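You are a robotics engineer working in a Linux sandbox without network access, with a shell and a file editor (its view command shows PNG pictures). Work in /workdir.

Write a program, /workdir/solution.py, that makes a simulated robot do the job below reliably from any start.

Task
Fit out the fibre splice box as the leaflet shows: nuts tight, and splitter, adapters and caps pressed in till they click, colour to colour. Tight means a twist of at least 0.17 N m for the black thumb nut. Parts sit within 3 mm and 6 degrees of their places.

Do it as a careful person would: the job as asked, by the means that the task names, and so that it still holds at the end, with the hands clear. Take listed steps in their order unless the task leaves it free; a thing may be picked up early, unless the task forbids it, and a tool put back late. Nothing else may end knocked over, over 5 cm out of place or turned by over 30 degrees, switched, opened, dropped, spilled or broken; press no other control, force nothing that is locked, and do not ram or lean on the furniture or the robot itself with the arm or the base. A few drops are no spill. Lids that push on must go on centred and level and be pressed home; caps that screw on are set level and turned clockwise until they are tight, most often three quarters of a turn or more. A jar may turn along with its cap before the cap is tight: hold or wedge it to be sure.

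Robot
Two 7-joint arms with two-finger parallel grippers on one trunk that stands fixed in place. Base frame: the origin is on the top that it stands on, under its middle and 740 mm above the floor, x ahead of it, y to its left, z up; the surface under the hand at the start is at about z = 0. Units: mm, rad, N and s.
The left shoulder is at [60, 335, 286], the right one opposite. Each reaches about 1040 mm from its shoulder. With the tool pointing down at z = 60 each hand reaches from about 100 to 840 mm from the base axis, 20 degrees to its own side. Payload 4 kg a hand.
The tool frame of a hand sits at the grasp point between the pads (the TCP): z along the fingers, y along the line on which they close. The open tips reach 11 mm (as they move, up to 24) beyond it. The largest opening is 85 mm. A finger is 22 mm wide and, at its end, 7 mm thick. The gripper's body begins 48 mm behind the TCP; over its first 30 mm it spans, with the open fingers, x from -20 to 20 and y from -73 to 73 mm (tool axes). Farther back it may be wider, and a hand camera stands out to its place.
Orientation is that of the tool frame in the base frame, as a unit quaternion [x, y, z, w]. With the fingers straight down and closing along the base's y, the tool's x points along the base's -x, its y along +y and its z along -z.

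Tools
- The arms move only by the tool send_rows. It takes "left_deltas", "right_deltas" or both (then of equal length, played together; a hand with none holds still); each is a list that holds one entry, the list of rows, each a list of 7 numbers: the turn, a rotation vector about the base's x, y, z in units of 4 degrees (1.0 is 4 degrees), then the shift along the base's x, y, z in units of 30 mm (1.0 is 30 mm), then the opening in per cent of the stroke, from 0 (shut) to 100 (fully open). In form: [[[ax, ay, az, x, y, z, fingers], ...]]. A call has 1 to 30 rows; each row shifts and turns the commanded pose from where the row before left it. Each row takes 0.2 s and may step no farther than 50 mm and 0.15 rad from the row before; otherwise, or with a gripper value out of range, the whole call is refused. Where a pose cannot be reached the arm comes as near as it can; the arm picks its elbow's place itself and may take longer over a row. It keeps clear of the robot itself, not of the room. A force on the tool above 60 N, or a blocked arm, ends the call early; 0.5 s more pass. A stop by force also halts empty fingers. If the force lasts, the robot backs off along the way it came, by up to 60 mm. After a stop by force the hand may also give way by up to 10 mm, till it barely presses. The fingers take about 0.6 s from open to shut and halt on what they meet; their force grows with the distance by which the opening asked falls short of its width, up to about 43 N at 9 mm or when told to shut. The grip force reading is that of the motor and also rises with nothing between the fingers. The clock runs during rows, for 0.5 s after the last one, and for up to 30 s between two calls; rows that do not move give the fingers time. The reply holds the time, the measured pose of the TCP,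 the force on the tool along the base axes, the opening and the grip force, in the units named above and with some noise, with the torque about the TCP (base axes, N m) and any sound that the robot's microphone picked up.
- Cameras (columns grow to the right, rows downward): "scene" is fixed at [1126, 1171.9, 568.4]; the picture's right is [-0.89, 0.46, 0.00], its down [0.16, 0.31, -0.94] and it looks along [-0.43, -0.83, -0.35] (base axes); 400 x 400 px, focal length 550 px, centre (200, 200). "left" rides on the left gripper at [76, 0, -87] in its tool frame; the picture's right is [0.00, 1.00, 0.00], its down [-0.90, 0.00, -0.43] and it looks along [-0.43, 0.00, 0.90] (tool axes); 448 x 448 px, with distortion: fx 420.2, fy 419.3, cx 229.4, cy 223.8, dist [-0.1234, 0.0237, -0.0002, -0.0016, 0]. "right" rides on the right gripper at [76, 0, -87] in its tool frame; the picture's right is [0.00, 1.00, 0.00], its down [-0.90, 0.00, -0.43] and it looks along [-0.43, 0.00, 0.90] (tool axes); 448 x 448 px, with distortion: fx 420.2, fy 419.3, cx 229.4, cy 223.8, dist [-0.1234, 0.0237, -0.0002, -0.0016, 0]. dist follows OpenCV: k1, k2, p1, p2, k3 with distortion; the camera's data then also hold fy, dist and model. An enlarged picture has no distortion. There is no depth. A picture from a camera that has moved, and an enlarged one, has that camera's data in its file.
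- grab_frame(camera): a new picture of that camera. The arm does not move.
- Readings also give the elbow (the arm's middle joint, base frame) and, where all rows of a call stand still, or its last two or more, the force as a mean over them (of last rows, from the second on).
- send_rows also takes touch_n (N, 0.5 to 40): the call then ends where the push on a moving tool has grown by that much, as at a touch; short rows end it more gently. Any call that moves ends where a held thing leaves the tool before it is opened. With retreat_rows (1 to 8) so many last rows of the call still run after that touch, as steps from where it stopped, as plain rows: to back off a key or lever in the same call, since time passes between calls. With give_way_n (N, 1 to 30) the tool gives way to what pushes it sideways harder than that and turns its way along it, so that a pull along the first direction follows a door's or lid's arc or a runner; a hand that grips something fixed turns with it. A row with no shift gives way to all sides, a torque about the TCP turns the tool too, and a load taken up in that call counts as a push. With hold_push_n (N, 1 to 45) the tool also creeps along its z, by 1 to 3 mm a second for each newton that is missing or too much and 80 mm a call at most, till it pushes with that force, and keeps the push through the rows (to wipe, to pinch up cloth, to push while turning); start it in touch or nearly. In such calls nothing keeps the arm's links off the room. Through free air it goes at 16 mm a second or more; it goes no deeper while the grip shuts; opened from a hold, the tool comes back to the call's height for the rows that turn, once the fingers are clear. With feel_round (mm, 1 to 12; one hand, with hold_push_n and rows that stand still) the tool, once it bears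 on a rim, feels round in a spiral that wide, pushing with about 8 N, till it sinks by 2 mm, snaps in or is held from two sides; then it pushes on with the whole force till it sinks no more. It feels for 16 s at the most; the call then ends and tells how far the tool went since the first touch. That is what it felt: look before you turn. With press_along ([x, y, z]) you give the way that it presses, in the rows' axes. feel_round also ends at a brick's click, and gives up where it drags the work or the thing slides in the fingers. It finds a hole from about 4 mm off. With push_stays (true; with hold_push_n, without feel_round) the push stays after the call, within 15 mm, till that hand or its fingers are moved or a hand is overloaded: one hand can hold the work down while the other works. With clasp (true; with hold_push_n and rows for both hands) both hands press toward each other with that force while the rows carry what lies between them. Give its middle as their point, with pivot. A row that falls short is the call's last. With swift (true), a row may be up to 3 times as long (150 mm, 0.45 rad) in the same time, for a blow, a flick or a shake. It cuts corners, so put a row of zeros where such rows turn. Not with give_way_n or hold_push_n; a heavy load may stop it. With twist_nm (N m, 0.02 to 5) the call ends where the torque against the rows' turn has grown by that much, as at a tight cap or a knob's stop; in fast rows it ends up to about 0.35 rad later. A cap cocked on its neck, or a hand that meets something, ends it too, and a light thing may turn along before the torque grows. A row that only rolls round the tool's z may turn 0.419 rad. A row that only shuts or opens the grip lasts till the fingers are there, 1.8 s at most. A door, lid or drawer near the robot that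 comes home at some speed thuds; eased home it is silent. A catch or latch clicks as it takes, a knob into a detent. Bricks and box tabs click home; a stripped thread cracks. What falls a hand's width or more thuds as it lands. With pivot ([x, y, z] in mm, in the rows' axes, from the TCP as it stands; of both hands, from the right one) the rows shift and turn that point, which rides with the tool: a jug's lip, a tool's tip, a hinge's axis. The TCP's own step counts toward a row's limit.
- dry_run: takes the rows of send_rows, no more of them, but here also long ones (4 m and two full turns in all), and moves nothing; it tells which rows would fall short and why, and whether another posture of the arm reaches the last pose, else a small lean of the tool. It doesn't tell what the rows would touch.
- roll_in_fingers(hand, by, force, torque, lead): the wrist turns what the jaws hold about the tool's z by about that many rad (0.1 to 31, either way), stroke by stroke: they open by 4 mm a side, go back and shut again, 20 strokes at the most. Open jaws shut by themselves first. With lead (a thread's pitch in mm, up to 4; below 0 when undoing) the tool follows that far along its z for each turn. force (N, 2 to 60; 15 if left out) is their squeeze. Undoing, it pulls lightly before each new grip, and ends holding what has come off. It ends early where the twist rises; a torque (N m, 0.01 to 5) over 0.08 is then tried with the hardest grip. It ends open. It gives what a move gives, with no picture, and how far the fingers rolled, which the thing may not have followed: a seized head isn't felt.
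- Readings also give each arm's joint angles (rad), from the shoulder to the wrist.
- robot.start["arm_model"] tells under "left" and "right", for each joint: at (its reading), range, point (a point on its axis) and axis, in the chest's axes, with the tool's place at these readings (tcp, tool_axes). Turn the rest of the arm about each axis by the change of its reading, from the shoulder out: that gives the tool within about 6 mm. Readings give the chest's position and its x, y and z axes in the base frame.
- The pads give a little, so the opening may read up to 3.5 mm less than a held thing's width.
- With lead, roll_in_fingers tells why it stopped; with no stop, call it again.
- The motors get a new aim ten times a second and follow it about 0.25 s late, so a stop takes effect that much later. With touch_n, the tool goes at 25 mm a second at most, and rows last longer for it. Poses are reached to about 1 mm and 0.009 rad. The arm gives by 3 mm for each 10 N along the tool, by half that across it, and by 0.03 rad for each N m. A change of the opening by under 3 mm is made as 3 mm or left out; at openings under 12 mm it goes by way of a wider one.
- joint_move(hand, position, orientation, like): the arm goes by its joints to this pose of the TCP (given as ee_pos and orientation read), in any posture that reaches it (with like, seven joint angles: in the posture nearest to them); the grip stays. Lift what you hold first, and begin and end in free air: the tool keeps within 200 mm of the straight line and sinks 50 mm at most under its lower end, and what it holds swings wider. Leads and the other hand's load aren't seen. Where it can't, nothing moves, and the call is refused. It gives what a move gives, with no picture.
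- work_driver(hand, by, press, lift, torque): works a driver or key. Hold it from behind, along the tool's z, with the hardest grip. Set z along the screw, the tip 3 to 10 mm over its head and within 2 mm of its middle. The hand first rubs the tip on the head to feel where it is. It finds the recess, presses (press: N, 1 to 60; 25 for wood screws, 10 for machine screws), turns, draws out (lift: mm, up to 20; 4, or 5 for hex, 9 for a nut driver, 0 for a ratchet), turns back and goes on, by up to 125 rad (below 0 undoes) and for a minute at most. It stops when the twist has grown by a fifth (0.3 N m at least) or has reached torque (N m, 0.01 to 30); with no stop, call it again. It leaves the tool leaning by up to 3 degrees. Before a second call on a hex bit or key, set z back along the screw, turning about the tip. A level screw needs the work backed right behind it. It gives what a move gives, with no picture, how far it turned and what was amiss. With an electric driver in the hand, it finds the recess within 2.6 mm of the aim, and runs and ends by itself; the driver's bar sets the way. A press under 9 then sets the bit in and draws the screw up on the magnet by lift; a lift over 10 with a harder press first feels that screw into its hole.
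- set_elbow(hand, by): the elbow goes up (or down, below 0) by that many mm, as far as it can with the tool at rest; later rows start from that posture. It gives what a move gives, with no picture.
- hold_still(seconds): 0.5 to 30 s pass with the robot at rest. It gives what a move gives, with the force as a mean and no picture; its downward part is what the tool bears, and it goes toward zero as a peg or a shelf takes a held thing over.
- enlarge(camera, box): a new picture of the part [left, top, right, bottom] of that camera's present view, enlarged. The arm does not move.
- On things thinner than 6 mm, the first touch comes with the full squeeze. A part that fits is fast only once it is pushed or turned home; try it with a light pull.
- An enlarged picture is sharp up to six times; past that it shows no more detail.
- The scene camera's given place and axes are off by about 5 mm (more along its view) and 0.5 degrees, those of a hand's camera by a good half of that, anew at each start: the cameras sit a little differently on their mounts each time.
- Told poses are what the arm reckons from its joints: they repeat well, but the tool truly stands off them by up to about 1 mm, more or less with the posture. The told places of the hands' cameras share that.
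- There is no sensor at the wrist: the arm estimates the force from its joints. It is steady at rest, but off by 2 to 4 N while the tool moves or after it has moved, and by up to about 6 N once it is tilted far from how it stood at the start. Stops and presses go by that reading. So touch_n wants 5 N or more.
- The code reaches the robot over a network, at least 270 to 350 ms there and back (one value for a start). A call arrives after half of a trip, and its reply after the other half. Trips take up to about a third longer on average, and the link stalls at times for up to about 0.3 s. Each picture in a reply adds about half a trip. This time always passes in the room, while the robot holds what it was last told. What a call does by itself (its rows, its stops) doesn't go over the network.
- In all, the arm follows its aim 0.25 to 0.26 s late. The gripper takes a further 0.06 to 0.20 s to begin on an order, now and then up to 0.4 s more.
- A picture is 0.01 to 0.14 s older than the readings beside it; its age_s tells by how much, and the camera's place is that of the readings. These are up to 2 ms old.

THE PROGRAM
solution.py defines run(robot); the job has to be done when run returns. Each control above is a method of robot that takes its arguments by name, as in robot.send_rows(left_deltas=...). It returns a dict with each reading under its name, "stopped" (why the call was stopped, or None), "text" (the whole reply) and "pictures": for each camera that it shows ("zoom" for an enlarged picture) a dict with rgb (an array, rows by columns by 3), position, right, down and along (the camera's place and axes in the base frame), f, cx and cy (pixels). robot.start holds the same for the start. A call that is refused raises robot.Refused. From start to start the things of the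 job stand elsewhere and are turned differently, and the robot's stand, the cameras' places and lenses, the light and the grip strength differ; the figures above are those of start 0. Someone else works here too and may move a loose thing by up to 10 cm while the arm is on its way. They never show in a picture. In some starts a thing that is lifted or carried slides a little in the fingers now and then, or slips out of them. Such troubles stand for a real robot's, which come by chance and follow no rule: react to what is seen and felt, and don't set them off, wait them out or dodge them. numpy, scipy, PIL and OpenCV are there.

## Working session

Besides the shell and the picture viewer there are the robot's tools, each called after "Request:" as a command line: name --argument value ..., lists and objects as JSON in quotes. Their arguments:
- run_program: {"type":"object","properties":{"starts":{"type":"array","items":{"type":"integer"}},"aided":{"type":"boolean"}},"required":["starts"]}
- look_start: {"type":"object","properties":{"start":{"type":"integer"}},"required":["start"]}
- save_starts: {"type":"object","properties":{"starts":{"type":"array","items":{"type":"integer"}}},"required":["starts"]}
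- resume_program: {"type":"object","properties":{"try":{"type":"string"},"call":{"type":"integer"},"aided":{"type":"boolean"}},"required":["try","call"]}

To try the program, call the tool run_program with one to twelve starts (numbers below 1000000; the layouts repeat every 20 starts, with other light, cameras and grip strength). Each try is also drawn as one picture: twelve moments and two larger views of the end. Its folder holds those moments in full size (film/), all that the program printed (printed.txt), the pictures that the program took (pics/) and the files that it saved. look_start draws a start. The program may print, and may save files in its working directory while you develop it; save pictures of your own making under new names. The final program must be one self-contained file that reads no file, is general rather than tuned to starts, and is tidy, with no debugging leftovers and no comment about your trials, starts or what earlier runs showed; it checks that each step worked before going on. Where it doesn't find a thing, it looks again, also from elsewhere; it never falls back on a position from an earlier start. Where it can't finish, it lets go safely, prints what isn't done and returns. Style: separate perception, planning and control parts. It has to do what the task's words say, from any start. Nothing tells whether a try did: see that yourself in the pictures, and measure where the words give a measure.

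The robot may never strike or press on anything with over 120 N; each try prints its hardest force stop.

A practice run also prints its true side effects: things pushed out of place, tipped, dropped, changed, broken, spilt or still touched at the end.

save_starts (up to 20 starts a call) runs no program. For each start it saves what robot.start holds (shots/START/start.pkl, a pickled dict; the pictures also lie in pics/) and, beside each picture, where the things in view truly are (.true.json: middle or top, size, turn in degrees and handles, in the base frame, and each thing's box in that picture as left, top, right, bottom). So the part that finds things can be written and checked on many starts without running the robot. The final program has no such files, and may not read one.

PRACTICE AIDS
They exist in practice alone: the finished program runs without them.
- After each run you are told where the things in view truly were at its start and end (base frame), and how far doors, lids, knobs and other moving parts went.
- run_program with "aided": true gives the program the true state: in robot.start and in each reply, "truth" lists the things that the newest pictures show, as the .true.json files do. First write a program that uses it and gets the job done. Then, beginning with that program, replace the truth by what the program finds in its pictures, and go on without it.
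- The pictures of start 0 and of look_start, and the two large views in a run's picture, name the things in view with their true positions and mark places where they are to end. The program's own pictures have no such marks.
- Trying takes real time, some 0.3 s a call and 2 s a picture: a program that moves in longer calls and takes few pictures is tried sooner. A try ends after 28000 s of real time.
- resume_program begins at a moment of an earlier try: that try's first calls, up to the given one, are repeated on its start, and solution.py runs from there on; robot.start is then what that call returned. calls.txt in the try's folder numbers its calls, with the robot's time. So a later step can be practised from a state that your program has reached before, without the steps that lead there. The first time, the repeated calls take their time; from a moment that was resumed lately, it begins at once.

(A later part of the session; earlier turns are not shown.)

```bash
cd /workdir; cat src/00_head.py; cat src/30_planning.py
```

```text
"""Fits out the fibre splice box as its leaflet shows, with two arms and their hand cameras.

The file has five parts: geometry, shapes, perception, planning and control. `run` is at its end.
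Lengths are in mm, and poses are 4 x 4 matrices in the base frame unless a name says otherwise.
"""
import heapq
import itertools
import math
from collections import deque
from dataclasses import dataclass, field, replace
from functools import cached_property, lru_cache, partial
from operator import itemgetter

import cv2
import numpy as np
from scipy.optimize import least_squares
from scipy.spatial import ConvexHull, cKDTree
from scipy.spatial.transform import Rotation

HANDS = ("left", "right")


# ======================================================================================
# Geometry
# ======================================================================================

def frame(rotation=None, origin=(0, 0, 0)):
    pose = np.eye(4)
    if rotation is not None:
        pose[:3, :3] = rotation
    pose[:3, 3] = origin
    return pose


def shift(x, y, z):
    return frame(origin=(x, y, z))


def turn(axis, degrees):
    return frame(Rotation.from_euler(axis, degrees, degrees=True).as_matrix())


def twist(vector):
    """The pose for a shift (first three numbers) and a rotation vector (last three)."""
    return frame(cv2.Rodrigues(np.array(vector[3:], float))[0], vector[:3])


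def untwist(pose):
    return np.r_[pose[:3, 3], Rotation.from_matrix(pose[:3, :3]).as_rotvec()]


def inverse(pose):
    return frame(pose[:3, :3].T, -pose[:3, :3].T @ pose[:3, 3])


def apply(pose, points):
    return np.asarray(points, float) @ pose[:3, :3].T + pose[:3, 3]


def unit(vectors):
    return vectors / np.maximum(np.linalg.norm(vectors, axis=-1, keepdims=True), 1e-9)


def between(points, low, high):
    """The points that lie in the block with these two corners."""
    for axis in (2, 1, 0):
        points = points[(points[:, axis] > low[axis]) & (points[:, axis] < high[axis])]
    return points


def heading(vector):
    return math.degrees(math.atan2(vector[1], vector[0]))


def angle_between(a, b):
    return math.degrees(math.acos(np.clip(np.dot(unit(np.asarray(a, float)), unit(np.asarray(b, float))), -1, 1)))


def distance(a, b):
    return float(np.linalg.norm(a[:3, 3] - b[:3, 3]))


def raised(pose, height):
    return shift(0, 0, height) @ pose


def at_height(pose, height):
    return raised(pose, height - pose[2, 3])


def fingers_down(x, y, z, yaw):
    """The tool pose with the fingers straight down and the camera looking towards `yaw`."""
    return shift(x, y, z) @ turn("z", yaw) @ turn("y", 180)



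# ======================================================================================
# Planning
# ======================================================================================

@dataclass(eq=False)
class Step:
    """One part of the leaflet: where it goes in the box, and how it is fixed there."""
    shape: Shape
    seat: np.ndarray    # the part's pose in the box's frame
    entry: float        # how far above its seat the part first meets the box
    fixing: str = "lay"     # "lay", "press" or "screw"
    tight: float = 0    # how far above its seat it stops until it is pressed or screwed

    @property
    def inside(self):
        """The height above its seat below which the part has surely found its way in."""
        return self.tight + np.clip(0.6 * (self.entry - self.tight), 2, 3.5)


def leaflet():
    steps = [Step(CASSETTES[colour], shift(*STACK, z), STUD_TOP + 6 - z) for colour, z in (("blue", 26), ("orange", 38), ("green", 50))]
    steps += [Step(COVER, shift(*STACK, 58), 13)]
    steps += [Step(NUT, shift(*stud, 67), 9, "screw", 6.5) for stud in STUDS]
    steps += [Step(DRUM, shift(*PEG, FLOOR + 13), 18), Step(SPLITTER, shift(*CRADLE, FLOOR + 10), 5, "press", 1)]
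    steps += [Step(GROMMET, shift(*notch, FLOOR + 13), 14) for notch in NOTCHES]
    steps += [Step(ADAPTERS[colour], shift(*port, PANEL_TOP + 6), 12, "press", 5) for colour, port in PORTS.items()]
    return steps + [Step(CAPS[colour], shift(*port, PANEL_TOP + 20.5), 10.5, "press", 1.5) for colour, port in PORTS.items()]


# ---- What an arm can reach ----

class Reach:
    """An arm's kinematics with the elbow up, which is enough to tell the poses that it can take."""

    def __init__(self, start, hand):
        model = start["arm_model"][hand]
        chest = frame(np.array(start["chest axes"]).T, start["chest position"])
        chain = apply(chest, [*np.array(model["point"])[[1, 3, 5]], model["tcp"]])
        self.shoulder = chain[0]
        self.upper, self.fore, self.hand = np.linalg.norm(np.diff(chain, axis=0), axis=1)
        self.side = np.sign(self.shoulder[1])

    def joints(self, pose):
        """The angles of the shoulder's lift, the elbow, and the wrist's roll, bend and spin, or None."""
        x, y, z = apply(pose, (0, 0, -self.hand)) - self.shoulder
        cosine = (x * x + y * y + z * z - self.upper ** 2 - self.fore ** 2) / (2 * self.upper * self.fore)
        if abs(cosine) >= 1:
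            return None
        elbow = math.acos(cosine)
        lift = math.atan2(math.hypot(x, y), z) - math.atan2(self.fore * math.sin(elbow), self.upper + self.fore * cosine)
        forearm = twist([0, 0, 0, 0, 0, math.atan2(y, x)]) @ twist([0, 0, 0, 0, lift + elbow, 0])
        wrist = forearm[:3, :3].T @ pose[:3, :3]
        return (lift, elbow, math.atan2(wrist[1, 2], wrist[0, 2]), math.acos(np.clip(wrist[2, 2], -1, 1)),
                math.atan2(-wrist[2, 1], wrist[2, 0]))

    def elbow_height(self, pose):
        """How high the elbow can be; for a stretched arm, the height of the shoulder."""
        joints = self.joints(pose)
        return self.shoulder[2] + (self.upper * math.cos(joints[0]) if joints else 0)

    def strain(self, pose, spin_limit=2.65):
        """Zero for a pose that is easy to take, more near the joints' ends, and infinite beyond them."""
        joints = self.joints(pose)
        if joints is None:
            return math.inf
        lift, elbow, roll, bend, spin = joints
        spare = np.array([lift - 0.1, elbow - 0.3, 2.47 - elbow, 2.6 - abs(roll), bend - 0.2, 1.98 - bend, spin_limit - abs(spin)])
        return math.inf if spare.min() < 0 else float(np.maximum(0, 1 - spare / (0.2, 0.3, 0.15, 0.5, 0.3, 0.2, 0.6)).sum())

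    def crossing(self, pose):
        """A cost for reaching over to the other arm's side, above all close by the trunk."""
        x, y = pose[0, 3], -self.side * pose[1, 3]
        return y / 600 + 6 * (y > 0.6 * x)

    def swing_and_yaw(self, pose, spin):
        """Splits a tool's turn into a lean and a yaw, and counts the yaw's full turns as the wrist's spin does."""
        axis = np.cross((0, 0, -1), pose[:3, 2])
        swing = unit(axis) * math.radians(angle_between((0, 0, -1), pose[:3, 2]))
        yaw = heading(twist([0, 0, 0, *-swing])[:3, :3] @ -pose[:3, 0])
        expected = heading(apply(pose, (0, 0, -self.hand)) - self.shoulder) + 180 - math.degrees(spin)
        return np.r_[swing, yaw + 360 * round((expected - yaw) / 360)]


# ---- Keeping clear of things ----

def gripper(pose, gap):
    return Thing(gripper_shape(round(gap)), pose)


def backed(pose, length):
    """The tool pose drawn back along its fingers."""
    return pose @ shift(0, 0, -length)


# ---- Routes ----

ROW_SHIFT, ROW_TURN = 45, 8
CARRYING_SHIFT = 14     # a part is carried gently


def line(start, goal, row_shift=ROW_SHIFT):
    """The poses of a straight move, one for each row."""
    change = untwist(inverse(start) @ goal)
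    count = max(1, math.ceil(distance(start, goal) / row_shift), math.ceil(math.degrees(np.linalg.norm(change[3:])) / ROW_TURN))
    return [start @ twist(change * k / count) for k in range(1, count + 1)]


def descent(goal, step, start):
    """The poses that lower a part from the height `start` to below its seat, slowly where it may meet something."""
    heights = [start]
    while heights[-1] > -9:
        near = abs(heights[-1] - step.entry) < 3.5 or heights[-1] < step.tight + 5
        heights.append(heights[-1] - (1.5 if near else 4))
    return [raised(goal, height) for height in heights[1:]]


def routes(reach, start, spin, goal, carried, room, pace):
    """Ways from one pose in free air to another, the lowest first. `carried` are the things in the tool's frame."""
    def clearance(pose):
        return min(min(room.clearance(thing), lowest(thing)) for thing in (item.at(pose @ item.pose) for item in carried))

    if reach.strain(goal, 2.9) == math.inf or clearance(goal) < 0:
        return
    first, last = reach.swing_and_yaw(start, spin), reach.swing_and_yaw(goal, reach.joints(goal)[-1])
    needed = min(15, clearance(start) - 1, clearance(goal) - 1)
    turning = np.linalg.norm(np.degrees(last[:3] - first[:3])) + abs(last[3] - first[3])
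    open_place = reach.shoulder[:2] + (420, -60 * reach.side)
    for height, detour in itertools.product((0, 130, 190, 260, 340), (False, True)):
        high = [at_height(pose, max(height, pose[2, 3])) for pose in (start, goal)]
        corners = [high[0][:3, 3], *[np.r_[open_place, max(high[0][2, 3], high[1][2, 3])]] * detour, high[1][:3, 3]]
        lengths = np.r_[0, np.cumsum(np.linalg.norm(np.diff(corners, axis=0), axis=1) + 1e-6)]
        shares = np.linspace(0, 1, max(math.ceil(lengths[-1] / pace), math.ceil(turning / ROW_TURN), 1) + 1)[1:]
        across = []
        for share in shares:
            place = [np.interp(share * lengths[-1], lengths, column) for column in np.transpose(corners)]
            *swing, yaw = first + share * (last - first)
            across.append(twist([*place, *swing]) @ fingers_down(0, 0, 0, yaw))
        rise = line(start, high[0], pace) + [high[0]] if distance(start, high[0]) > 1 else []
        fall = [high[1]] + line(high[1], goal, pace) if distance(goal, high[1]) > 1 else []
        poses = rise + across + fall
        if all(reach.strain(pose, 4) < math.inf for pose in poses[2:]) and all(clearance(pose) >= needed for pose in poses):
            yield poses


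def viewpoints(reach, place):
    """Tool poses from which the camera shows what is around a place on the table, the best first."""
    poses = [shift(*place[:2], 0) @ turn("z", yaw) @ fingers_down(-back, 0, height, 0)
             for yaw, back, height in itertools.product(range(0, 360, 20), (30, 110, 190), (240, 310))]
    costs = [reach.strain(pose) + max(0, reach.crossing(pose)) + distance(pose, shift(*place)) / 60 for pose in poses]
    return [poses[k] for k in np.argsort(costs) if costs[k] < math.inf]


# ---- Grips ----

@dataclass(eq=False)
class Grip:
    tool: np.ndarray    # the tool's pose in the part's frame
    width: float
    cost: float = 0.0
    may_lean: bool = True
    makeshift: bool = False     # whether it will only do for carrying the part to a better place

    def lets_in(self, shape):
        """Whether the fingers point the way that the part goes into the box. A nut has to be on their very axis."""
        if self.makeshift:
            return False
        if shape is NUT:
            return self.tool[2, 2] < -0.999 and math.hypot(*self.tool[:2, 3]) < 1.8
        return self.tool[2, 2] < -0.97

    def turned(self, pose):
        return replace(self, tool=pose @ self.tool)

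    def variants(self):
        """The grip leant about its closing line, with the finger tips no deeper than before, or set off along the pads."""
        tip = finger_reach(self.width)
        for degrees in (0, 10, -10, 20, -20, 30, -30, 40, -40) if self.may_lean else (0,):
            lean = shift(0, 0, tip - 11 * abs(math.sin(math.radians(degrees)))) @ turn("y", degrees) @ shift(0, 0, -tip)
            yield replace(self, tool=self.tool @ lean, cost=self.cost + abs(degrees) / 8)
        for aside in (4, -4):
            yield replace(self, tool=self.tool @ shift(aside, 0, 0), cost=self.cost + 4)


X, Y, Z = np.eye(3)


def pinch(width, closing, approach, depth, middle=(0, 0, 0), cost=0.0, may_lean=True):
    """The two grips whose finger tips reach `depth` past `middle`, with the camera on either side."""
    origin = middle + approach * (depth - finger_reach(width))
    return [Grip(frame(np.c_[np.cross(y, approach), y, approach], origin), width, cost, may_lean) for y in (closing, -closing)]


def side_pinches(width, depth, pad_end):
    """Grips on a round part that lies on its side: one that leaves its top to the other hand, and a plain one."""
    return pinch(width, X, -Y, depth, Z * (pad_end - 11), may_lean=False) + pinch(width, X, -Y, depth, cost=0.5)


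def either_side(grips):
    return grips + [grip.turned(turn("z", 180)) for grip in grips]


def cassette_grips():
    return [grip for offset in (0, -15, 15, -30, 30) for approach in (-Z, Z)
            for grip in pinch(56, Y, approach, 4, X * offset, abs(offset) / 15)]


GRIPS = {
    "cassette": cassette_grips(),
    "cover": pinch(12, Y, -Z, -3.5) + pinch(50, X, -Z, -3.5, cost=2) + pinch(56, Y, Z, 8),
    "nut": pinch(24, Y, -Z, 4.5) + pinch(24, Y, -Z, -0.5, cost=2) + side_pinches(24, 8, -1.5),
    "drum": pinch(44, Y, -Z, 11) + pinch(44, Y, -Z, -2, cost=3) + side_pinches(44, 12, -1),
    "splitter": pinch(60, X, -Z, 1.5) + pinch(14, Y, -Z, 1.5, cost=1) + pinch(14, Y, Z, 7)
                + either_side(pinch(20, Z, Y, 4.5) + pinch(60, X, Y, 4.5, cost=2)),
    "grommet": pinch(15, X, -Z, 7) + pinch(24, Y, -Z, -4.5, cost=1.5) + pinch(15, X, -Z, -3, cost=1.5)
               + either_side(pinch(24, Y, X, 5, Z * -11, may_lean=False) + pinch(15, X, Y, 8, Z * -11, may_lean=False)),
    "adapter": pinch(14, Y, -Z, -6.8, may_lean=False) + pinch(24.5, Y, -Z, 4, cost=2) + pinch(16, Y, Z, -6.8) + side_pinches(24.5, 8, 4.5)
               + pinch(35, Z, -Y, 4, cost=4),
    "cap": pinch(21, Y, -Z, 5.5) + pinch(21, Y, -Z, -0.5, cost=2) + pinch(21, Y, Z, -1.5) + side_pinches(21, 7, -1.5),
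}


def spins(shape, step=15):
    """The turns about its z that leave a part looking the same."""
    return [turn("z", degrees) for degrees in range(0, 360, step if shape.round else 180)]


def grips_along(shape, direction, least_cosine):
    """The shape's grips whose fingers point about this way in its frame."""
    grips = []
    for grip in GRIPS[shape.kind]:
        if shape.round and abs(grip.tool[2, 2]) > 0.9:
            grips += [grip.turned(turn("z", degrees)) for degrees in range(0, 180, 15)]
        elif shape.round:
            grips.append(grip.turned(turn("z", heading(direction) - heading(grip.tool[:3, 2]))))
        else:
            grips.append(grip)
    return [grip for grip in grips if grip.tool[:3, 2] @ direction > least_cosine]


def makeshift_grips(shape, down):
    """Grips on any two opposite sides of a part, even with a corner of the pads, for when it lies awkwardly."""
    part, grips = Room([Thing(shape, np.eye(4))]), []
    for closing in [Z] + [turn("z", degrees)[:3, 0] for degrees in range(0, 180, 15 if shape.round else 90)]:
        steepest = unit(down - closing * (closing @ down))
        pieces = {round(np.ptp(piece.corners @ closing)): piece.corners for piece in [*shape.solids, shape]}
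        for (width, corners), lean in itertools.product(pieces.items(), (0, 15, -15, 30, -30, 45, -45)):
            axes = frame(np.c_[np.cross(closing, steepest), closing, steepest]) @ turn("y", lean)
            slant, corners = angle_between(axes[:3, 2], down), apply(inverse(axes), corners)
            if not 10 < width < 70 or slant > 50:
                continue
            side = corners[corners[:, 1] > corners[:, 1].max() - 0.3]
            middle = np.array([side[:, 0].mean(), corners[:, 1].max() - width / 2, side[:, 2].mean()])
            half = np.ptp(side[:, 0]) / 2
            for aside in np.linspace(-1, 1, 5 + 2 * int(half / 12)) * (half + 8 - min(half, 4)):
                places = middle + np.linspace(0, 1, 15)[:, None, None] * (side - middle)
                top = places[np.abs(places[..., 0] - middle[0] - aside) < 9][:, 2].min()
                for depth in (7, 3.5):
                    tool = axes @ shift(middle[0] + aside, middle[1], top + depth - finger_reach(width))
                    if part.clearance(gripper(tool, width + 2), 1) > 0:
                        cost = slant / 12 + 3 * abs(aside) / (half + 8) + (depth < 5)
                        grips += [Grip(tool @ turn("z", degrees), width, cost, makeshift=True) for degrees in (0, 180)]
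    return grips


def roomy_opening(room, tool, width, plays=(14, 10, 7, 4.5)):
    """The opening at which the fingers best go round a part, and a cost for how tight that is."""
    best = (width + plays[-1], math.inf)
    if lowest(gripper(tool, width)) > 1.2 and room.clearance(gripper(tool, width), 1) > 0.3:
        for play in plays:
            clearance = min(room.clearance(gripper(pose, width + play), 8) for pose in (tool, backed(tool, 25)))
            cost = 3 / min(clearance, play / 2 - 1) - 0.5 if clearance > 0.3 else math.inf
            if cost < best[1]:
                best = (width + play, cost)
            if clearance >= play / 2 - 1:
                break
    return best


LOOK_BACK = 85      # how far the hand stands back from a grip to look at the part
NEAR = 50           # how far back it starts to go straight in
LIFT = 55           # how far a part is first lifted
LOOK_HEIGHT = 125   # the TCP's height for a look at the box


def placings(reach, room, seat, shape, grip):
    """The tool poses that put the held part on its seat, with their costs, the best first."""
    found = []
    for spin in spins(shape) if grip.lets_in(shape) else ():
        tool = seat @ spin @ grip.tool
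        strain = reach.strain(tool) + reach.strain(at_height(tool, LOOK_HEIGHT))
        if strain < math.inf:
            found.append((strain + 0.1 * abs(reach.joints(tool)[-1]), tool))
    found.sort(key=lambda option: option[0])
    return ((cost, tool) for cost, tool in found if roomy_opening(room, tool, grip.width, (8,))[1] < 4)


def handover_grips(shape, grip):
    """The grips that the other hand can take on a held part, the best first."""
    giver = Room([gripper(grip.tool, grip.width)])
    found = []
    for other in () if grip.makeshift else GRIPS[shape.kind]:
        for option in [other.turned(spin) for spin in spins(shape, 90)[:2]] if shape.round else [other]:
            if option.tool[2, 2] < min(grip.tool[2, 2], 0) - 0.7:
                clearance = min(giver.clearance(gripper(backed(option.tool, back), option.width + 10), 2) for back in (0, 20, 50))
                crossed = abs(option.tool[:3, 1] @ grip.tool[:3, 1]) < 0.5
                if clearance > 0.8:
                    found.append((option.cost + crossed + option.tool[:3, 0] @ -grip.tool[:3, 2] * 0.5, option))
    return [option for _, option in sorted(found, key=lambda pair: pair[0])]


def handover_poses(giver, taker, room, places, grip, other):
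    """Poses of the part in which one arm can hand it to the other."""
    across, down = unit(grip.tool[:3, 2] - other.tool[:3, 2]), grip.tool[:3, 2] + other.tool[:3, 2]
    opposed = np.linalg.norm(down) < 0.3
    down = -grip.tool[:3, 0] if opposed else unit(down)
    axes = frame(np.c_[np.cross(-giver.side * across, -down), -giver.side * across, -down])
    turns = [(0, pitch) for pitch in (90, -90, 45, -45)] if opposed else [(0, 0), (20, 0), (-20, 0), (0, -20)]
    for place, (yaw, pitch) in itertools.product(places, turns):
        pose = shift(*place) @ shift(0, 0, 70 * opposed) @ turn("z", yaw) @ turn("y", pitch) @ inverse(axes)
        tools = [(reach, backed(pose @ hold.tool, back)) for reach, hold in ((giver, grip), (taker, other)) for back in (0, LOOK_BACK)]
        if all(reach.strain(tool) < 0.8 for reach, tool in tools) and \
                all(min(room.clearance(gripper(tool, 70)), lowest(gripper(tool, 70))) >= 15 for _, tool in tools):
            yield pose


@dataclass(eq=False)
class Pick:
    hand: str
    grip: Grip
    tool: np.ndarray
    opening: float

    def resembles(self, other, degrees):
        turned = np.linalg.norm(untwist(inverse(self.tool) @ other.tool)[3:])
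        return self.hand == other.hand and distance(self.tool, other.tool) < 20 and turned < math.radians(degrees)


def picks(thing, seat, reaches, room, poses):
    """The ways to pick a part up, the best first. `poses` tells where the hands are."""
    down = thing.pose[:3, :3].T @ -Z
    proper = [grip for plain in grips_along(thing.shape, down, 0.8) for grip in plain.variants()]
    yield from ranked_picks(proper, thing, seat, reaches, room, poses)
    yield from ranked_picks(makeshift_grips(thing.shape, down), thing, seat, reaches, room, poses)


def ranked_picks(grips, thing, seat, reaches, room, poses):
    """Puts the grips in order. What takes long to work out is added to a grip's cost only once it is in the lead."""
    queue = []
    for grip in grips:
        tool = thing.pose @ grip.tool
        rise = max(0, max(lowest(thing), 0) + 2 - lowest(gripper(tool, grip.width)))
        tool = raised(tool, rise)
        for hand, reach in reaches.items():
            cost = grip.cost + reach.strain(tool) + reach.strain(backed(tool, LOOK_BACK)) + rise * grip.makeshift
            cost += angle_between(poses[hand][:3, 0], tool[:3, 0]) / 360 + reach.crossing(tool)
            if cost < math.inf:
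                queue.append((cost, len(queue), False, Pick(hand, replace(grip, tool=inverse(thing.pose) @ tool), tool, 0)))
    heapq.heapify(queue)
    while queue:
        cost, number, rated, pick = heapq.heappop(queue)
        if rated:
            yield pick
            continue
        pick.opening, tightness = roomy_opening(room, pick.tool, pick.grip.width)
        if tightness + reaches[pick.hand].strain(backed(pick.tool, NEAR)) < math.inf:
            if not pick.grip.makeshift and not any(placings(reaches[pick.hand], room, seat, thing.shape, pick.grip)):
                cost += 2 if handover_grips(thing.shape, pick.grip) else 5
            heapq.heappush(queue, (cost + tightness, number, True, pick))


def way_out(room, carried):
    """The sideways step after which the carried things can be lifted without catching under anything."""
    margins = {thing: room.clearance(thing, 0) - 1 for thing in carried}

    def snag(step):
        way = [shift(*step / 2), *(shift(*step[:2], height) for height in range(3, LIFT, 6))]
        return sum(max(0, margins[thing] - room.clearance(thing.at(move @ thing.pose), 0)) for move in way for thing in carried)

    steps = [np.zeros(3)]
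    if snag(steps[0]):
        steps += [length * turn("z", yaw)[:3, 0] for length in (6, 13, 22) for yaw in range(0, 360, 30)]
    return min(steps, key=lambda step: snag(step) + 0.1 * np.linalg.norm(step))


def touches(point, reaches, room):
    """The hands and poses that put the tips of the shut fingers on a point."""
    for (lean, aside), yaw in itertools.product(((0, 0), (0, 8), (0, -8), (15, 6), (-15, -6)), range(0, 360, 15)):
        tool = fingers_down(*point, yaw) @ turn("y", lean) @ shift(aside, 0, -finger_reach(0))
        if all(room.clearance(gripper(backed(tool, back), 0), 2) > 1.2 for back in (0, 20)):
            yield from ((hand, tool) for hand, reach in reaches.items()
                        if reach.strain(tool) + reach.strain(backed(tool, LOOK_BACK)) + reach.crossing(tool) < 1)


def drags(thing, reaches, room):
    """Ways to slide a part out of a tight place with a touch on its top: the hand, its pose and the step to make."""
    corners = apply(thing.pose, thing.shape.corners)
    top = corners[corners[:, 2] > corners[:, 2].max() - 1].mean(axis=0)
    walls, starts = cKDTree(room.points[room.points[:, 2] > top[2] - 7, :2]), list(touches(top, reaches, room))

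    def passes(item, step, margin):
        return all(room.clearance(item.at(shift(*step * share) @ item.pose), 2) > margin for share in (1, 0.75, 0.5, 0.25))

    def merit(step):
        return min(walls.query(thing.pose[:2, 3] + step[:2])[0], thing.shape.radius + 20) - 0.1 * np.linalg.norm(step)

    steps = [length * turn("z", yaw)[:3, 0] for length in (12, 22, 32, 45) for yaw in range(0, 360, 15)]
    for step in sorted(steps, key=merit, reverse=True):
        if passes(thing, step, min(room.clearance(thing), 0) - 1.5):
            yield from itertools.islice(((hand, tool, step) for hand, tool in starts if passes(gripper(tool, 0), step, 1)), 2)


def free_places(table, room, reach):
    """Points on bare table in easy reach, the roomiest first."""
    points = np.array([(x, y * reach.side, 0) for x in range(250, 680, 20) for y in range(-200, 460, 20)], float)
    outer = cv2.distanceTransform(table.top, cv2.DIST_L2, 3) * table.STEP
    gaps = cKDTree(room.points[:, :2]).query(points[:, :2])[0]
    rooms = np.minimum(gaps, outer[table.cells(points)] - 15)
    merit = np.minimum(rooms, 70) - 0.08 * np.linalg.norm(points[:, :2] - (480, 150 * reach.side), axis=1)
    places = []
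    for k in np.argsort(-merit):
        if rooms[k] > 25 and all(np.linalg.norm(points[k] - place) > 35 for place in places):
            places.append(points[k])
    return places


def meeting_places(table, room, reach):
    """Points for a handover: low over bare table, and else higher up over anything."""
    low = [place + (0, 0, 110) for place in free_places(table, room, reach)[:40]]
    return low + [(x, y, 200) for y in (0, 120, -120, 240, -240) for x in (480, 580, 400)]


def settings_down(reach, room, places, shape, grip):
    """Poses in which the held part can be set down on the table, upright where the grip allows it."""
    rests = [(rest, spin) for rest in shape.rests for spin in spins(shape, 5)]
    rest, spin = min(rests, key=lambda pair: (pair[0] @ pair[1] @ grip.tool)[2, 2] - 0.1 * (pair[0] is UPRIGHT))
    lying = resting(shape, rest @ spin)
    for margin, place in itertools.product((18, 6), places):
        poses = [shift(*place) @ turn("z", yaw) @ lying for yaw in range(0, 360, 15)]
        for pose in sorted(poses, key=lambda pose: reach.strain(pose @ grip.tool)):
            tool = pose @ grip.tool
            if reach.strain(tool) + reach.strain(raised(tool, LOOK_BACK)) < 1.5 and room.clearance(Thing(shape, pose)) >= margin \
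                    and room.clearance(gripper(tool, grip.width + 14)) > 6:
                yield pose
```

```bash
cd /workdir; ls runs | tail -30; cat dev/debug.py; cat dev/x_drop.py; cat dev/lg.sh; cat dev/lib.py
```

```text
028_start186
028_start187
028_start188
028_start189
028_start190
028_start191
029_start192
029_start193
029_start194
029_start195
029_start196
029_start197
029_start198
029_start199
029_start201
029_start202
029_start205
029_start207
030_start220
030_start223
030_start224
030_start226
030_start228
030_start229
030_start230
030_start231
030_start234
030_start235
030_start238
030_start239

# ---- dev only ----
import pickle as _pk, time as _tm, traceback as _tb, builtins as _bi
_LOG=open('log.txt','w'); _CALLS=[0]; _CAP=[2000]; _T0=_tm.time()
np.set_printoptions(precision=2,suppress=True,linewidth=200)
def _log(*a): _bi.print(*a,file=_LOG,flush=True)
def print(*a):
    _log("##",*a)
    import sys
    if sys.exc_info()[1] is not None and not isinstance(sys.exc_info()[1],Trouble): _log(_tb.format_exc()); _bi.print("BUG")
    if not str(a[0]).startswith(' '): _bi.print(_CALLS[0],*a)
def _ps(p): return f'({p[0,3]:.1f},{p[1,3]:.1f},{p[2,3]:.1f} y{heading(p[:3,0]):.1f} z{p[:3,2].round(2)})'
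_TRUE=[]
def _true(t,far=150):
    if not _TRUE: return ''
    T=_TRUE[0]; T=T['things'] if isinstance(T,dict) else T
    w=t.shape.name.split()
    return [('TRUE',x['centre'],x['yaw'],x.get('tilt')) for x in T if all(a in x['name'] for a in w) and np.linalg.norm(np.subtract(x['centre'],t.pose[:3,3]))<far]
class _Proxy:
    def __init__(s,r): s._r=r; s.start=r.start; s.Refused=r.Refused
    def __getattr__(s,name):
        def f(**k):
            _CALLS[0]+=1
            if _CALLS[0]>_CAP[0] or _tm.time()-_T0>5000: raise RuntimeError('dev cap')
            r=getattr(s._r,name)(**k)
            if 'truth' in r: _TRUE[:]=[r['truth']]
            if name=='enlarge': return r
            if name=='dry_run':
                if 'every row' not in r['text']: _log(_CALLS[0],'dry',r['text'])
                return r
            if name=='roll_in_fingers' and 'fingers rolled' not in r: _log('KEYS',list(r)); r['fingers rolled']=float(r['text'].split('fingers rolled:')[1].split()[0])
            h=k.get('hand') or ('left' if 'left_deltas' in k else 'right')
            extra=[l for l in r['text'].split('\n') if not l.startswith(('left_','right_','chest','clock','truth')) and 'joints allow' not in l]
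            n=len(k[h+'_deltas'][0]) if h+'_deltas' in k else name
            _log(_CALLS[0],f"{r['clock']:.0f}s",h[0],n,{a:b for a,b in k.items() if 'deltas' not in a and a!='hand'} or '',r[h+'_ee_pos'],'F',r[h+'_wrist_force'],'gap',r[h+'_finger_gap'],r[h+'_grip_force'],*extra,*(['Q',r[h+'_joint angles']] if r[h+'_joint angles'][1]<0.1 or name=='joint_move' else []))
            return r
        return f
_send=Arm.send
def _send2(self,poses,*a,**k):
    r=_send(self,poses,*a,**k); e=untwist(self.pose@inverse(poses[-1])); _log('      err',(self.pose-poses[-1])[:3,3].round(1),np.degrees(e[3:]).round(1),'elbow',self.reading('elbow').round(),'sag',round(self.reach.elbow_height(self.pose)-self.reading('elbow')[2]),'lean',round(angle_between(self.pose[:3,2],-Z)),'link',_link(self)); return r
_BOARD=[]
def _link(arm):
    if not _BOARD: return 999
    e,w=arm.reading('elbow'),apply(arm.pose,(0,0,-arm.reach.hand))
    return round(_BOARD[-1].query(np.r_[np.linspace(arm.reach.shoulder,e,20),np.linspace(e,w,20)])[0].min())
Arm.send=_send2
_look=Arm.look
def _look2(self,points=None):
    v=_look(self,points); v.n=_CALLS[0]
    _pk.dump(dict(rgb=cv2.imencode('.jpg',v.rgb.astype(np.uint8),[cv2.IMWRITE_JPEG_QUALITY,98,cv2.IMWRITE_JPEG_SAMPLING_FACTOR,cv2.IMWRITE_JPEG_SAMPLING_FACTOR_444])[1],told=v.told,f=v.focal,c=v.centre,cor=v.camera.correction,hue=v.camera.table_hue,tool=v.gripper.pose,gap=self.grip.width-1 if self.grip else self.gap,hand=self.hand),_VF); _pk.dump(v.n,_VF); _VF.flush()
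    return v
_VF=open('views.pk','wb'); Arm.look=_look2
_FF=open('fits.pk','wb')
def _wrap(name,show):
    g=globals()[name]
    def f(*a,**k):
        r=g(*a,**k); show(r,*a,**k); return r
    globals()[name]=f
def _rec(tag,views,before,after,others=()):
    _pk.dump((tag,[v.n for v in views],before.shape.name,before.pose,after.pose if after else None,[(t.shape.name,t.pose) for t in others]),_FF); _FF.flush()
def _d(a,b,axes):
    e=untwist(inverse(frame(axes,a.pose[:3,3]))@b.pose@inverse(a.pose)@frame(axes,a.pose[:3,3])); return f'{e[:3].round(1)} {np.degrees(e[3:]).round(1)}'
def _s1(r,views,t,known,*a): _log('   recognise',[v.n for v in views],t.shape.name,t.pose[:3,3].round(1),r and _ps(r.pose),_true(t)); _rec('rec',views,t,r,known)
def _s4(r,views,shape,known,place,reach,g):
    rival=g[0]
    t=Thing(shape,shift(*place)); _log('   fallen',[v.n for v in views],shape.name,place.round(),reach,rival and _ps(rival.pose),'->',r and _ps(r.pose),_true(t,400)); _rec(f'fallen{reach}',views,t,r,known)
_wrap('find_fallen',_s4)
_wrap('find_board',lambda r,*a: r and _BOARD.append(cKDTree(Room([r]).points)))
def _s2(r,v,t,tool,*a): _log('   held',v.n,r and _d(t,r,tool[:3,:3]),r and f'moved {distance(t.pose,r.pose):.1f} {angle_between(t.pose[:3,2],r.pose[:3,2]):.1f}',r and _ps(r.pose),_true(t)); _rec('held',[v],t,r)
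def _s3(r,*a): _log('   stock',[v.n for v in a[0]],len(r),[(t.shape.name,t.pose[:3,3].round().tolist()) for t in r]); _pk.dump([(t.shape.name,t.pose) for t in list(r)+list(a[3])],open(f'stock{_CALLS[0]}.pk','wb'))
_wrap('recognise',_s1); _wrap('fit_held',_s2); _wrap('take_stock',_s3)
_wrap('learn_mount',lambda r,c,*a:_log('   camera',untwist(c.correction)*[1,1,1,57.3,57.3,57.3],r and _ps(r.pose)))
_fit=fit
def fit(views,thing,*a,**k):
    r=_fit(views,thing,*a,**k); who=_tb.extract_stack(limit=2)[0].name
    if who=='<genexpr>': who=_tb.extract_stack(limit=3)[0].name+'*'
    if who in('measure_box','hand_over','fit_held','fit_held*','is_on_seat'):
        _log('     fit',who,views[0].n,_d(thing,r[0],np.eye(3)),f'support {r[1]:.2f}',f'like {likeness(views[0],r[0]):.2f}' if who[0] in 'hi' else '')
        if who[:3]!='fit': _rec(who,views,thing,r[0],k.get('others',()))
    return r
_run=run
def run(robot):
    t=_tm.time()
    try: _run(_Proxy(robot))
    except Exception: _log(_tb.format_exc()); _bi.print(_tb.format_exc()[-600:])
    _log('real',round(_tm.time()-t),'cpu',round(_tm.process_time()))
_put=Job.put
def _put2(self,arm,step):
    _put(self,arm,step); print('  DONE',step.shape.name,round(float(arm.readings['clock'])))
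Job.put=_put2
_drag=Job.drag_free
def _drag2(self,thing):
    d=next(drags(thing,self.reaches,self.room(without=thing)),None); _log('## DRAG',thing.shape.name,_ps(thing.pose),'box',apply(inverse(self.box.pose),thing.pose[:3,3]).round(),d and (d[0],_ps(d[1]),d[2].round())); _drag(self,thing)
Job.drag_free=_drag2
_sight=Job.sight
def _sight2(self,thing,step):
    p=_sight(self,thing,step); _log('   pick',p.hand,'MAKESHIFT'*p.grip.makeshift,'w',p.grip.width,'play',p.opening-p.grip.width,'cost',round(p.grip.cost,1),_ps(p.tool)); return p
Job.sight=_sight2

# ---- dev only: drop parts on purpose to practise the recovery ----
import random as _rd
_CAP[0]=2600
_R=_rd.Random(); _STATE=dict(n=0,job=None,step=None)
_glide=Arm.glide
def _glide2(self,poses):
    job=_STATE['job']
    if self.shape and len(poses)>=8 and _STATE['step'] is not job.steps[0] and not job.other(self).shape:
        p={'cassette':0.12,'cover':0.25}.get(self.shape.kind,0.4)
        if _R.random()<p:
            _STATE['step']=job.steps[0]
            over=[k for k,q in enumerate(poses[:-3]) if (np.abs(apply(inverse(job.box.pose),q[:3,3])[:2])<(135,100)).all()]
            k=_R.choice(over) if over and _R.random()<0.85 else _R.randrange(2,len(poses)-3)
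            a=max(0,k-12)
            if a: self.send(poses[:a])
            rows=self.rows(poses[a:k+4]); 
            for row in rows[self.hand+'_deltas'][0][k-a:]: row[6]=min(100,100*(self.grip.width+12)/FULL_GAP)
            at=poses[k+1]@inverse(self.grip.tool)
            _log('## DROP',self.shape.name,_ps(at),'speed',round(distance(poses[k+1],poses[k])*5),'box',apply(inverse(job.box.pose),at[:3,3]).round())
            self.call('send_rows',**rows); self.aim=poses[k+3]; self.send([self.aim]*3)
    _glide(self,poses)
Arm.glide=_glide2
PATIENCE=6
_work=Job.work
def _work2(self):
    _STATE['job']=self; _R.seed(int(self.arms['left'].lens['rgb'].sum()))
    while self.steps:
        _work(self)
        if self.steps:
            s=self.steps.pop(0); print('SKIP',s.shape.name); self.begun=False; self.spoilt=[]
            if s.shape.kind in('cassette','cover') or self.table is None: break
            if s.shape.kind=='adapter': self.steps=[t for t in self.steps if t.shape.name!=s.shape.name.replace('adapter','cap')]
            try: self.recover()
            except Trouble: break
Job.work=_work2
#!/bin/bash
# lg.sh RUN FROM TO : log lines between call numbers
f=$(ls -d /workdir/runs/$1* | head -1)/log.txt
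awk -v a=${2:-0} -v b=${3:-99999} '{ if ($1 ~ /^[0-9]+$/) n=$1; if (n>=a && n<=b) print }' $f | sed -e 's/the force on the tool changed by as much as was asked; the commanded pose now lies on the row.s line, as far along as the tool got/TOUCH/' -e "s/'press_along': \[0, 0, -1\]//" -e 's/ (right hand)//; s/ (left hand)//' | cut -c1-${W:-330}
import glob,json,pickle,time,sys
for _f in sorted(glob.glob('/workdir/src/*.py')): exec(compile(open(_f).read(),_f,'exec'))
np.set_printoptions(precision=2,suppress=True,linewidth=200)
def truth(s):
    d={}
    for f in glob.glob(f'/workdir/shots/{s%20}/pics/*.true.json'):
        for t in json.load(open(f))['things']: d[(t['name'],tuple(t['centre']))]=t
    return list(d.values())
MOUNT={h:frame(np.array([[0,1,0],[-0.9022,0,-0.4313],[-0.4313,0,0.9022]]).T,p) for h,p in (('left',(75.6,0.05,-86.05)),('right',(76.05,-1.2,-86.15)))}
def mkview(c,h,cam,gap=85):
    v=View(c,cam,None); v.gripper=Thing(gripper_shape(gap),v.told@inverse(MOUNT[h])); v.h=h; return v
def draw(v,things,k=1,others=()):
    o=cv2.resize(v.rgb.astype(np.uint8),None,fx=k,fy=k,interpolation=cv2.INTER_CUBIC)
    for t in things:
        if t is None: continue
        for u in v.project(outline(v,t,others)[0]): cv2.circle(o,tuple(np.round(((u+0.5)*k-0.5)*8).astype(int)),6,(255,0,255),-1,cv2.LINE_AA,3)
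    return o
PAL=np.array([(200,170,110),(255,255,255),(128,128,128),(0,0,0),(0,0,255),(0,200,0),(255,0,0),(255,255,0),(255,128,0),(90,0,90)],np.uint8)
def save(ims,cols,sc=1,f='/workdir/pics/z.png'):
    ims=[cv2.resize(i,None,fx=sc,fy=sc,interpolation=cv2.INTER_AREA) for i in ims]
    h=max(i.shape[0] for i in ims); w=max(i.shape[1] for i in ims)
    W=np.zeros((h*((len(ims)+cols-1)//cols),w*cols,3),np.uint8)
    for k,i in enumerate(ims): W[h*(k//cols):h*(k//cols)+i.shape[0],w*(k%cols):w*(k%cols)+i.shape[1]]=i
    cv2.imwrite(f,W[...,::-1])
def ps(p): return f'({p[0,3]:.1f},{p[1,3]:.1f},{p[2,3]:.1f} y{heading(p[:3,0]):.1f} z{p[:3,2].round(2)})'
ALL=[*CASSETTES.values(),COVER,NUT,NUT,DRUM,SPLITTER,GROMMET,GROMMET,*ADAPTERS.values(),*CAPS.values()]
SH={x.name:x for x in ALL+[BOX,BOARD,RACK]}
def rundir(r): return sorted(glob.glob(f'/workdir/runs/{r}*'))[0]
def stream(f):
    with open(f,'rb') as F:
        while 1:
            try: yield pickle.load(F)
            except Exception: return
def loadviews(r):
    it=stream(rundir(r)+'/views.pk'); out={}; cams={}
    for d in it:
        n=next(it); t=d['told']; cams[d['hand']]=cam=cams.get(d['hand']) or Camera(); cam.correction,cam.table_hue=d['cor'],d['hue']
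        v=View(dict(right=t[:3,0],down=t[:3,1],along=t[:3,2],position=t[:3,3],f=d['f'],cx=d['c'][0]+.5,cy=d['c'][1]+.5,rgb=np.zeros((448,448,3),np.uint8)),cam,Thing(gripper_shape(round(d['gap'])),d['tool']))
        del v.rgb; v.png=d['rgb']; v.n=n; v.hand=d['hand']; out[n]=v
    return out
View.rgb=cached_property(lambda s:cv2.imdecode(s.png,1).astype(np.float32)); View.rgb.__set_name__(View,'rgb')
def loadfits(r): return [(tag,ns,Thing(SH[n],a),b is not None and Thing(SH[n],b) or None,[Thing(SH[m],p) for m,p in o if m in SH]) for tag,ns,n,a,b,o in stream(rundir(r)+'/fits.pk')]
_VC={}
def case(n):
    c=dict(pickle.load(open('/workdir/dev/cases.pk','rb'))[n])
    if c['run'] not in _VC: _VC.clear(); _VC[c['run']]=loadviews(c['run'])
    V=_VC[c['run']]; c['far']=[V[k] for k in c['far']]; c['close']=[V[k] for k in c['close'] or []]
    c['others']=[Thing(SH[m],p) for m,p in c['others'] if m in SH]; c['shape']=SH[c['name']]; return c
```

```bash
cd /workdir; cat src/10_shapes.py
```

```text
# ======================================================================================
# Shapes: the box, its parts, the fixtures on the table and the gripper
# ======================================================================================

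@dataclass(eq=False)
class Solid:
    """A convex piece of a shape."""
    colour: str
    corners: np.ndarray

    @cached_property
    def planes(self):
        return np.unique(ConvexHull(self.corners).equations.round(4), axis=0)

    @cached_property
    def bounds(self):
        return self.corners.min(axis=0), self.corners.max(axis=0)

    def depth(self, points):
        """About how far the points lie outside the piece; below zero they lie inside."""
        return (points @ self.planes[:, :3].T + self.planes[:, 3]).max(axis=1)

    def entries(self, eye, points):
        """At which share of the way from `eye` to each point the piece is met; infinite where it is not."""
        normals, offsets = self.planes[:, :3], self.planes[:, 3] + 0.15
        slope = (points - eye) @ normals.T
        slope[np.abs(slope) < 1e-9] = 1e-9
        crossing = -(normals @ eye + offsets) / slope
        enter = np.where(slope < 0, crossing, 0).max(axis=1)
        leave = np.where(slope > 0, crossing, 1).min(axis=1)
        return np.where(enter < leave, enter, math.inf)


@dataclass(eq=False)
class Mark:
    """A line on a face. `contrast` is 1 where its inner side is the brighter, -1 where the darker, else 0."""
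    points: np.ndarray
    tangents: np.ndarray
    contrast: int = 0

    def turned(self, pose):
        return Mark(apply(pose, self.points), apply(pose, self.tangents), self.contrast)


@dataclass(eq=False)
class Shape:
    name: str
    solids: list
    marks: list = field(default_factory=list)
    traced: bool = True     # whether the outlines of the solids show as edges in a picture
    rests: tuple = ()       # the turns in which it can lie on the table, the usual one first
    round: bool = False     # whether it looks the same however it is turned about its z
    reversible: bool = False    # whether it fits as well when it is turned over
    face: tuple = None      # the colour and the points of what tells its top from its underside
    hollow: float = 0       # the radius of a hole in its underside that does not reach its top

    @property
    def kind(self):
        return self.name.split()[-1]

    @cached_property
    def corners(self):
        return np.vstack([solid.corners for solid in self.solids])

    @cached_property
    def radius(self):
        return float(np.linalg.norm(self.corners, axis=1).max())

    @cached_property
    def skin(self):
        """Points that cover the surface."""
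        step, found = np.clip(self.radius / 30, 3, 8), [self.corners]
        for solid in self.solids:
            axes = [np.linspace(a + 0.1, b - 0.1, int((b - a) / step) + 2) for a, b in zip(*solid.bounds)]
            grid = np.stack(np.meshgrid(*axes), axis=-1).reshape(-1, 3)
            depths = grid @ solid.planes[:, :3].T + solid.planes[:, 3]
            depth, normals = depths.max(axis=1), solid.planes[depths.argmax(axis=1), :3]
            found.append((grid - depth[:, None] * normals)[np.abs(depth) < 0.5 * step])
        return np.vstack(found)


@dataclass(eq=False)
class Thing:
    """A shape at a pose."""
    shape: Shape
    pose: np.ndarray
    seen_in: tuple = ()     # the views in which it was found, if it does not simply lie on the table

    def at(self, pose):
        return Thing(self.shape, pose)


def lowest(thing):
    return float(apply(thing.pose, thing.shape.corners)[:, 2].min())


class Room:
    """The things that are in the way, as a cloud of points."""

    def __init__(self, things):
        self.points = np.vstack([apply(thing.pose, thing.shape.skin) for thing in things])

    def clearance(self, thing, most=20):
        """About how near the thing comes to anything but the table, up to `most`."""
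        corners = apply(thing.pose, thing.shape.corners)
        points = apply(inverse(thing.pose), between(self.points, corners.min(axis=0) - most, corners.max(axis=0) + most))
        for solid in thing.shape.solids:
            low, high = solid.bounds
            near = between(points, low - most, high + most)
            if len(near):
                most = min(most, solid.depth(near).min())
            if most < 0:
                break
        return most


def circle(radius, x, y, z, contrast=0, count=32):
    angle = np.arange(count) * 2 * math.pi / count
    cos, sin = np.cos(angle), np.sin(angle)
    return Mark(np.c_[x + radius * cos, y + radius * sin, np.full(count, z)], np.c_[-sin, cos, 0 * cos], contrast)


def rectangle(half_x, half_y, x, y, z, contrast=0, step=5):
    corners = np.array([(x + a * half_x, y + b * half_y, z) for a, b in ((-1, -1), (1, -1), (1, 1), (-1, 1))])
    points, tangents = [], []
    for start, end in zip(corners, np.roll(corners, -1, axis=0)):
        count = max(3, int(np.linalg.norm(end - start) / step))
        points.append(np.linspace(start, end, count + 2)[1:-1])
        tangents.append(np.tile(unit(end - start), (count, 1)))
    return Mark(np.vstack(points), np.vstack(tangents), contrast)


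def cuboid(half_x, half_y, half_z):
    """The long and the short edges of a block about the origin."""
    faces = [rectangle(half_x, half_y, 0, 0, z, step=2) for z in (-half_z, half_z)]
    heights = np.linspace(-half_z, half_z, 9)[1:-1]
    posts = np.array(list(itertools.product(span(half_x), span(half_y), heights)))
    return [*faces, Mark(posts, np.tile((0.0, 0.0, 1.0), (len(posts), 1)))]


def cylinder(colour, radius, low, high, bevel=0.5, at=(0, 0)):
    rims = ((radius - bevel, low), (radius, low + bevel), (radius, high - bevel), (radius - bevel, high))
    return Solid(colour, np.vstack([circle(r, *at, z).points for r, z in rims]))


def block(colour, xs, ys, zs, bevel=0.0):
    corners = np.array(list(itertools.product(xs, ys, zs)), float)
    if not bevel:
        return Solid(colour, corners)
    inward = np.sign(corners.mean(axis=0) - corners) * bevel
    return Solid(colour, np.vstack([corners + inward * (1 - axis) for axis in np.eye(3)]))


def lattice(half_x, half_y, z):
    return np.array([(x, y, z) for x in range(-half_x, half_x + 1) for y in range(-half_y, half_y + 1)])


def span(half, middle=0.0):
    return middle - half, middle + half


UPRIGHT, UPSIDE_DOWN, ON_SIDE, ON_END = np.eye(4), turn("y", 180), turn("x", 90), turn("y", 90)

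# Places in the box, whose origin is the middle of its underside and whose x runs along its length.
PORTS = {"blue": (-72, -64), "green": (-24, -64), "red": (24, -64), "yellow": (72, -64)}
FLOOR = 6
PANEL_TOP = 26
STUDS = ((-64, 52), (64, 52))
STUD_TOP = 69
STACK = (0, 52)
PEG = (-60, -12)
CRADLE = (40, -12)
NOTCHES = ((-128, -20), (128, -20))
HOLES = [circle(4.8, x, 0, 2, count=20) for x, _ in STUDS]


def box_shape():
    solids = [block("floor", span(130), span(95), (0, FLOOR)), block("white", span(94), (-84, -44), (4, PANEL_TOP)),
              block("white", span(34.2, CRADLE[0]), span(11.2, CRADLE[1]), (4, 11)),
              block("floor", span(30.3, CRADLE[0]), span(7.3, CRADLE[1]), (10, 11)), cylinder("metal", 5, 4, 24, 1.5, PEG)]
    marks = [rectangle(130, 95, 0, 0, 18.8, -1, 8), rectangle(94, 20, 0, -64, PANEL_TOP, 1, 8),
             rectangle(34.15, 11.11, *CRADLE, 11, 1), rectangle(30.28, 7.27, *CRADLE, 11, -1), circle(3.54, *PEG, 24, 1, 12)]
    for side, stud, notch in zip((-1, 1), STUDS, NOTCHES):
        solids += [block("grey", span(130), span(2, 93 * side), (0, 20), 1.2),
                   block("grey", span(2, notch[0]), (-95, notch[1] - 8), (0, 20), 1.2),
                   block("grey", span(2, notch[0]), (notch[1] + 8, 95), (0, 20), 1.2),
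                   block("metal", span(9, stud[0]), span(24, stud[1]), (4, 20)), cylinder("metal", 4, 20, STUD_TOP, 1, stud)]
        marks += [circle(3.03, *stud, STUD_TOP, 1, 12), rectangle(8.64, 23.62, *stud, 20, 1, 7)]
    for colour, port in PORTS.items():
        solids += [cylinder(paint, radius, PANEL_TOP - 1, PANEL_TOP, 0.1, port) for paint, radius in ((colour, 16.4), ("black", 8.4))]
        marks += [circle(16.42, *port, PANEL_TOP), circle(8.43, *port, PANEL_TOP, -1, 16)]
    return Shape("box", solids, marks, traced=False)


def cassette_shape(colour):
    solids = [block(colour, span(75), span(28), (-6, 2))]
    solids += [block(colour, span(75), span(2, y), (-6, 6), 0.5) for y in (-26, 26)]
    loops = [circle(radius, x, 0, 2, contrast) for x in span(37.25) for radius, contrast in ((18.1, 1), (16.8, -1))]
    return Shape(f"{colour} cassette", solids, HOLES + loops, rests=(UPRIGHT, UPSIDE_DOWN), face=("splices", lattice(14, 17, 4)))


def adapter_shape(colour):
    solids = [cylinder(colour, 12.28, -6, 6, 1), cylinder("metal", 8, -18, -5, 1.5), cylinder("metal", 7, 5, 17, 1)]
    return Shape(f"{colour} adapter", solids, rests=(ON_SIDE, turn("x", 70), UPRIGHT, UPSIDE_DOWN), round=True)


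def cap_shape(colour):
    return Shape(f"{colour} cap", [cylinder(colour, 10.5, -8.5, 8.5, 0.7)], rests=(UPRIGHT, ON_SIDE), round=True, hollow=7.4)


BOX = box_shape()
CASSETTES = {colour: cassette_shape(colour) for colour in ("blue", "orange", "green")}
ADAPTERS = {colour: adapter_shape(colour) for colour in PORTS}
CAPS = {colour: cap_shape(colour) for colour in PORTS}
COVER = Shape("cover", [block("white", span(75), span(28), (-2, 2)), block("white", span(25), span(6), (2, 16), 1)], HOLES,
              rests=(UPRIGHT, UPSIDE_DOWN, turn("x", 148)))
NUT = Shape("thumb nut", [cylinder("black", 12, -7, 7, 0.6)], [circle(11.4, 0, 0, 7)],
            rests=(UPRIGHT, ON_SIDE), round=True, reversible=True)
DRUM = Shape("drum", [cylinder("black", 22, 10, 13, 0.3), cylinder("black", 22, -13, -10, 0.3), cylinder("winding", 20, -10, 10)],
             [circle(5.4, 0, 0, 13, count=20)], rests=(UPRIGHT, ON_SIDE), round=True, reversible=True)
SPLITTER = Shape("splitter", [block("metal", span(30), span(7), span(10), 0.7), block("orange", span(17), span(5.2), (9.8, 10.1))],
                 cuboid(29.8, 6.8, 9.8), traced=False, rests=(ON_SIDE, UPRIGHT, UPSIDE_DOWN), face=("orange", lattice(15, 4, 10.1)))
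GROMMET = Shape("grommet", [block("black", span(2.5, x), span(12), span(13), 1.2) for x in (-5, 5)]
                + [block("black", span(2.6), span(7.4), span(13), 1)],
                [circle(radius, side, 0, 7.7, contrast, 20).turned(turn("y", 90 * side))
                 for side in (-1, 1) for radius, contrast in ((6, 1), (3.8, -1))], rests=(UPRIGHT, ON_END, ON_SIDE), reversible=True)
RACK = Shape("rack", [block("white", span(110), span(17), (0, 4))]
             + [cylinder("white", 13, 4, 16, at=(x, 0)) for x in (-90, -30, 30, 90)]
             + [block("metal", span(7.5, x), span(7.5), (0, 6)) for x in (-117.5, 117.5)])
BOARD = Shape("leaflet", [Solid("white", np.array([(x, y, z) for x, z in ((0, 0), (-152, 275), (-200, 0)) for y in span(210)]))])


def finger_reach(gap):
    """How far the finger tips reach beyond the TCP at this opening."""
    return 11 + math.sqrt(56.8 ** 2 - (gap / 2 - 5.4) ** 2) - 43.2


@lru_cache(maxsize=None)
def gripper_shape(gap):
    """The hand in the tool frame at a whole number of mm of opening, with its camera and wrist."""
    tip, half = finger_reach(gap), gap / 2
    solids = [block("black", span(20), span(max(60, half + 31)), (-78, -47)), cylinder("black", 39, -130, -78),
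              cylinder("grey", 50, -330, -130), block("black", (-57, -30), span(25), (-124, -74)),
              block("black", (61, 102), span(15), (-122, -76)), block("black", (30, 82), span(47), (-166, -122))]
    for side in (-1, 1):
        for width, thickness, low, high in ((11, 8, tip - 8, tip), (11, 14, tip - 38, tip - 7), (20, 31, -50, tip - 37)):
            solids.append(block("black", span(width), (side * half, side * (half + thickness)), (low, high)))
    return Shape("gripper", solids)
```

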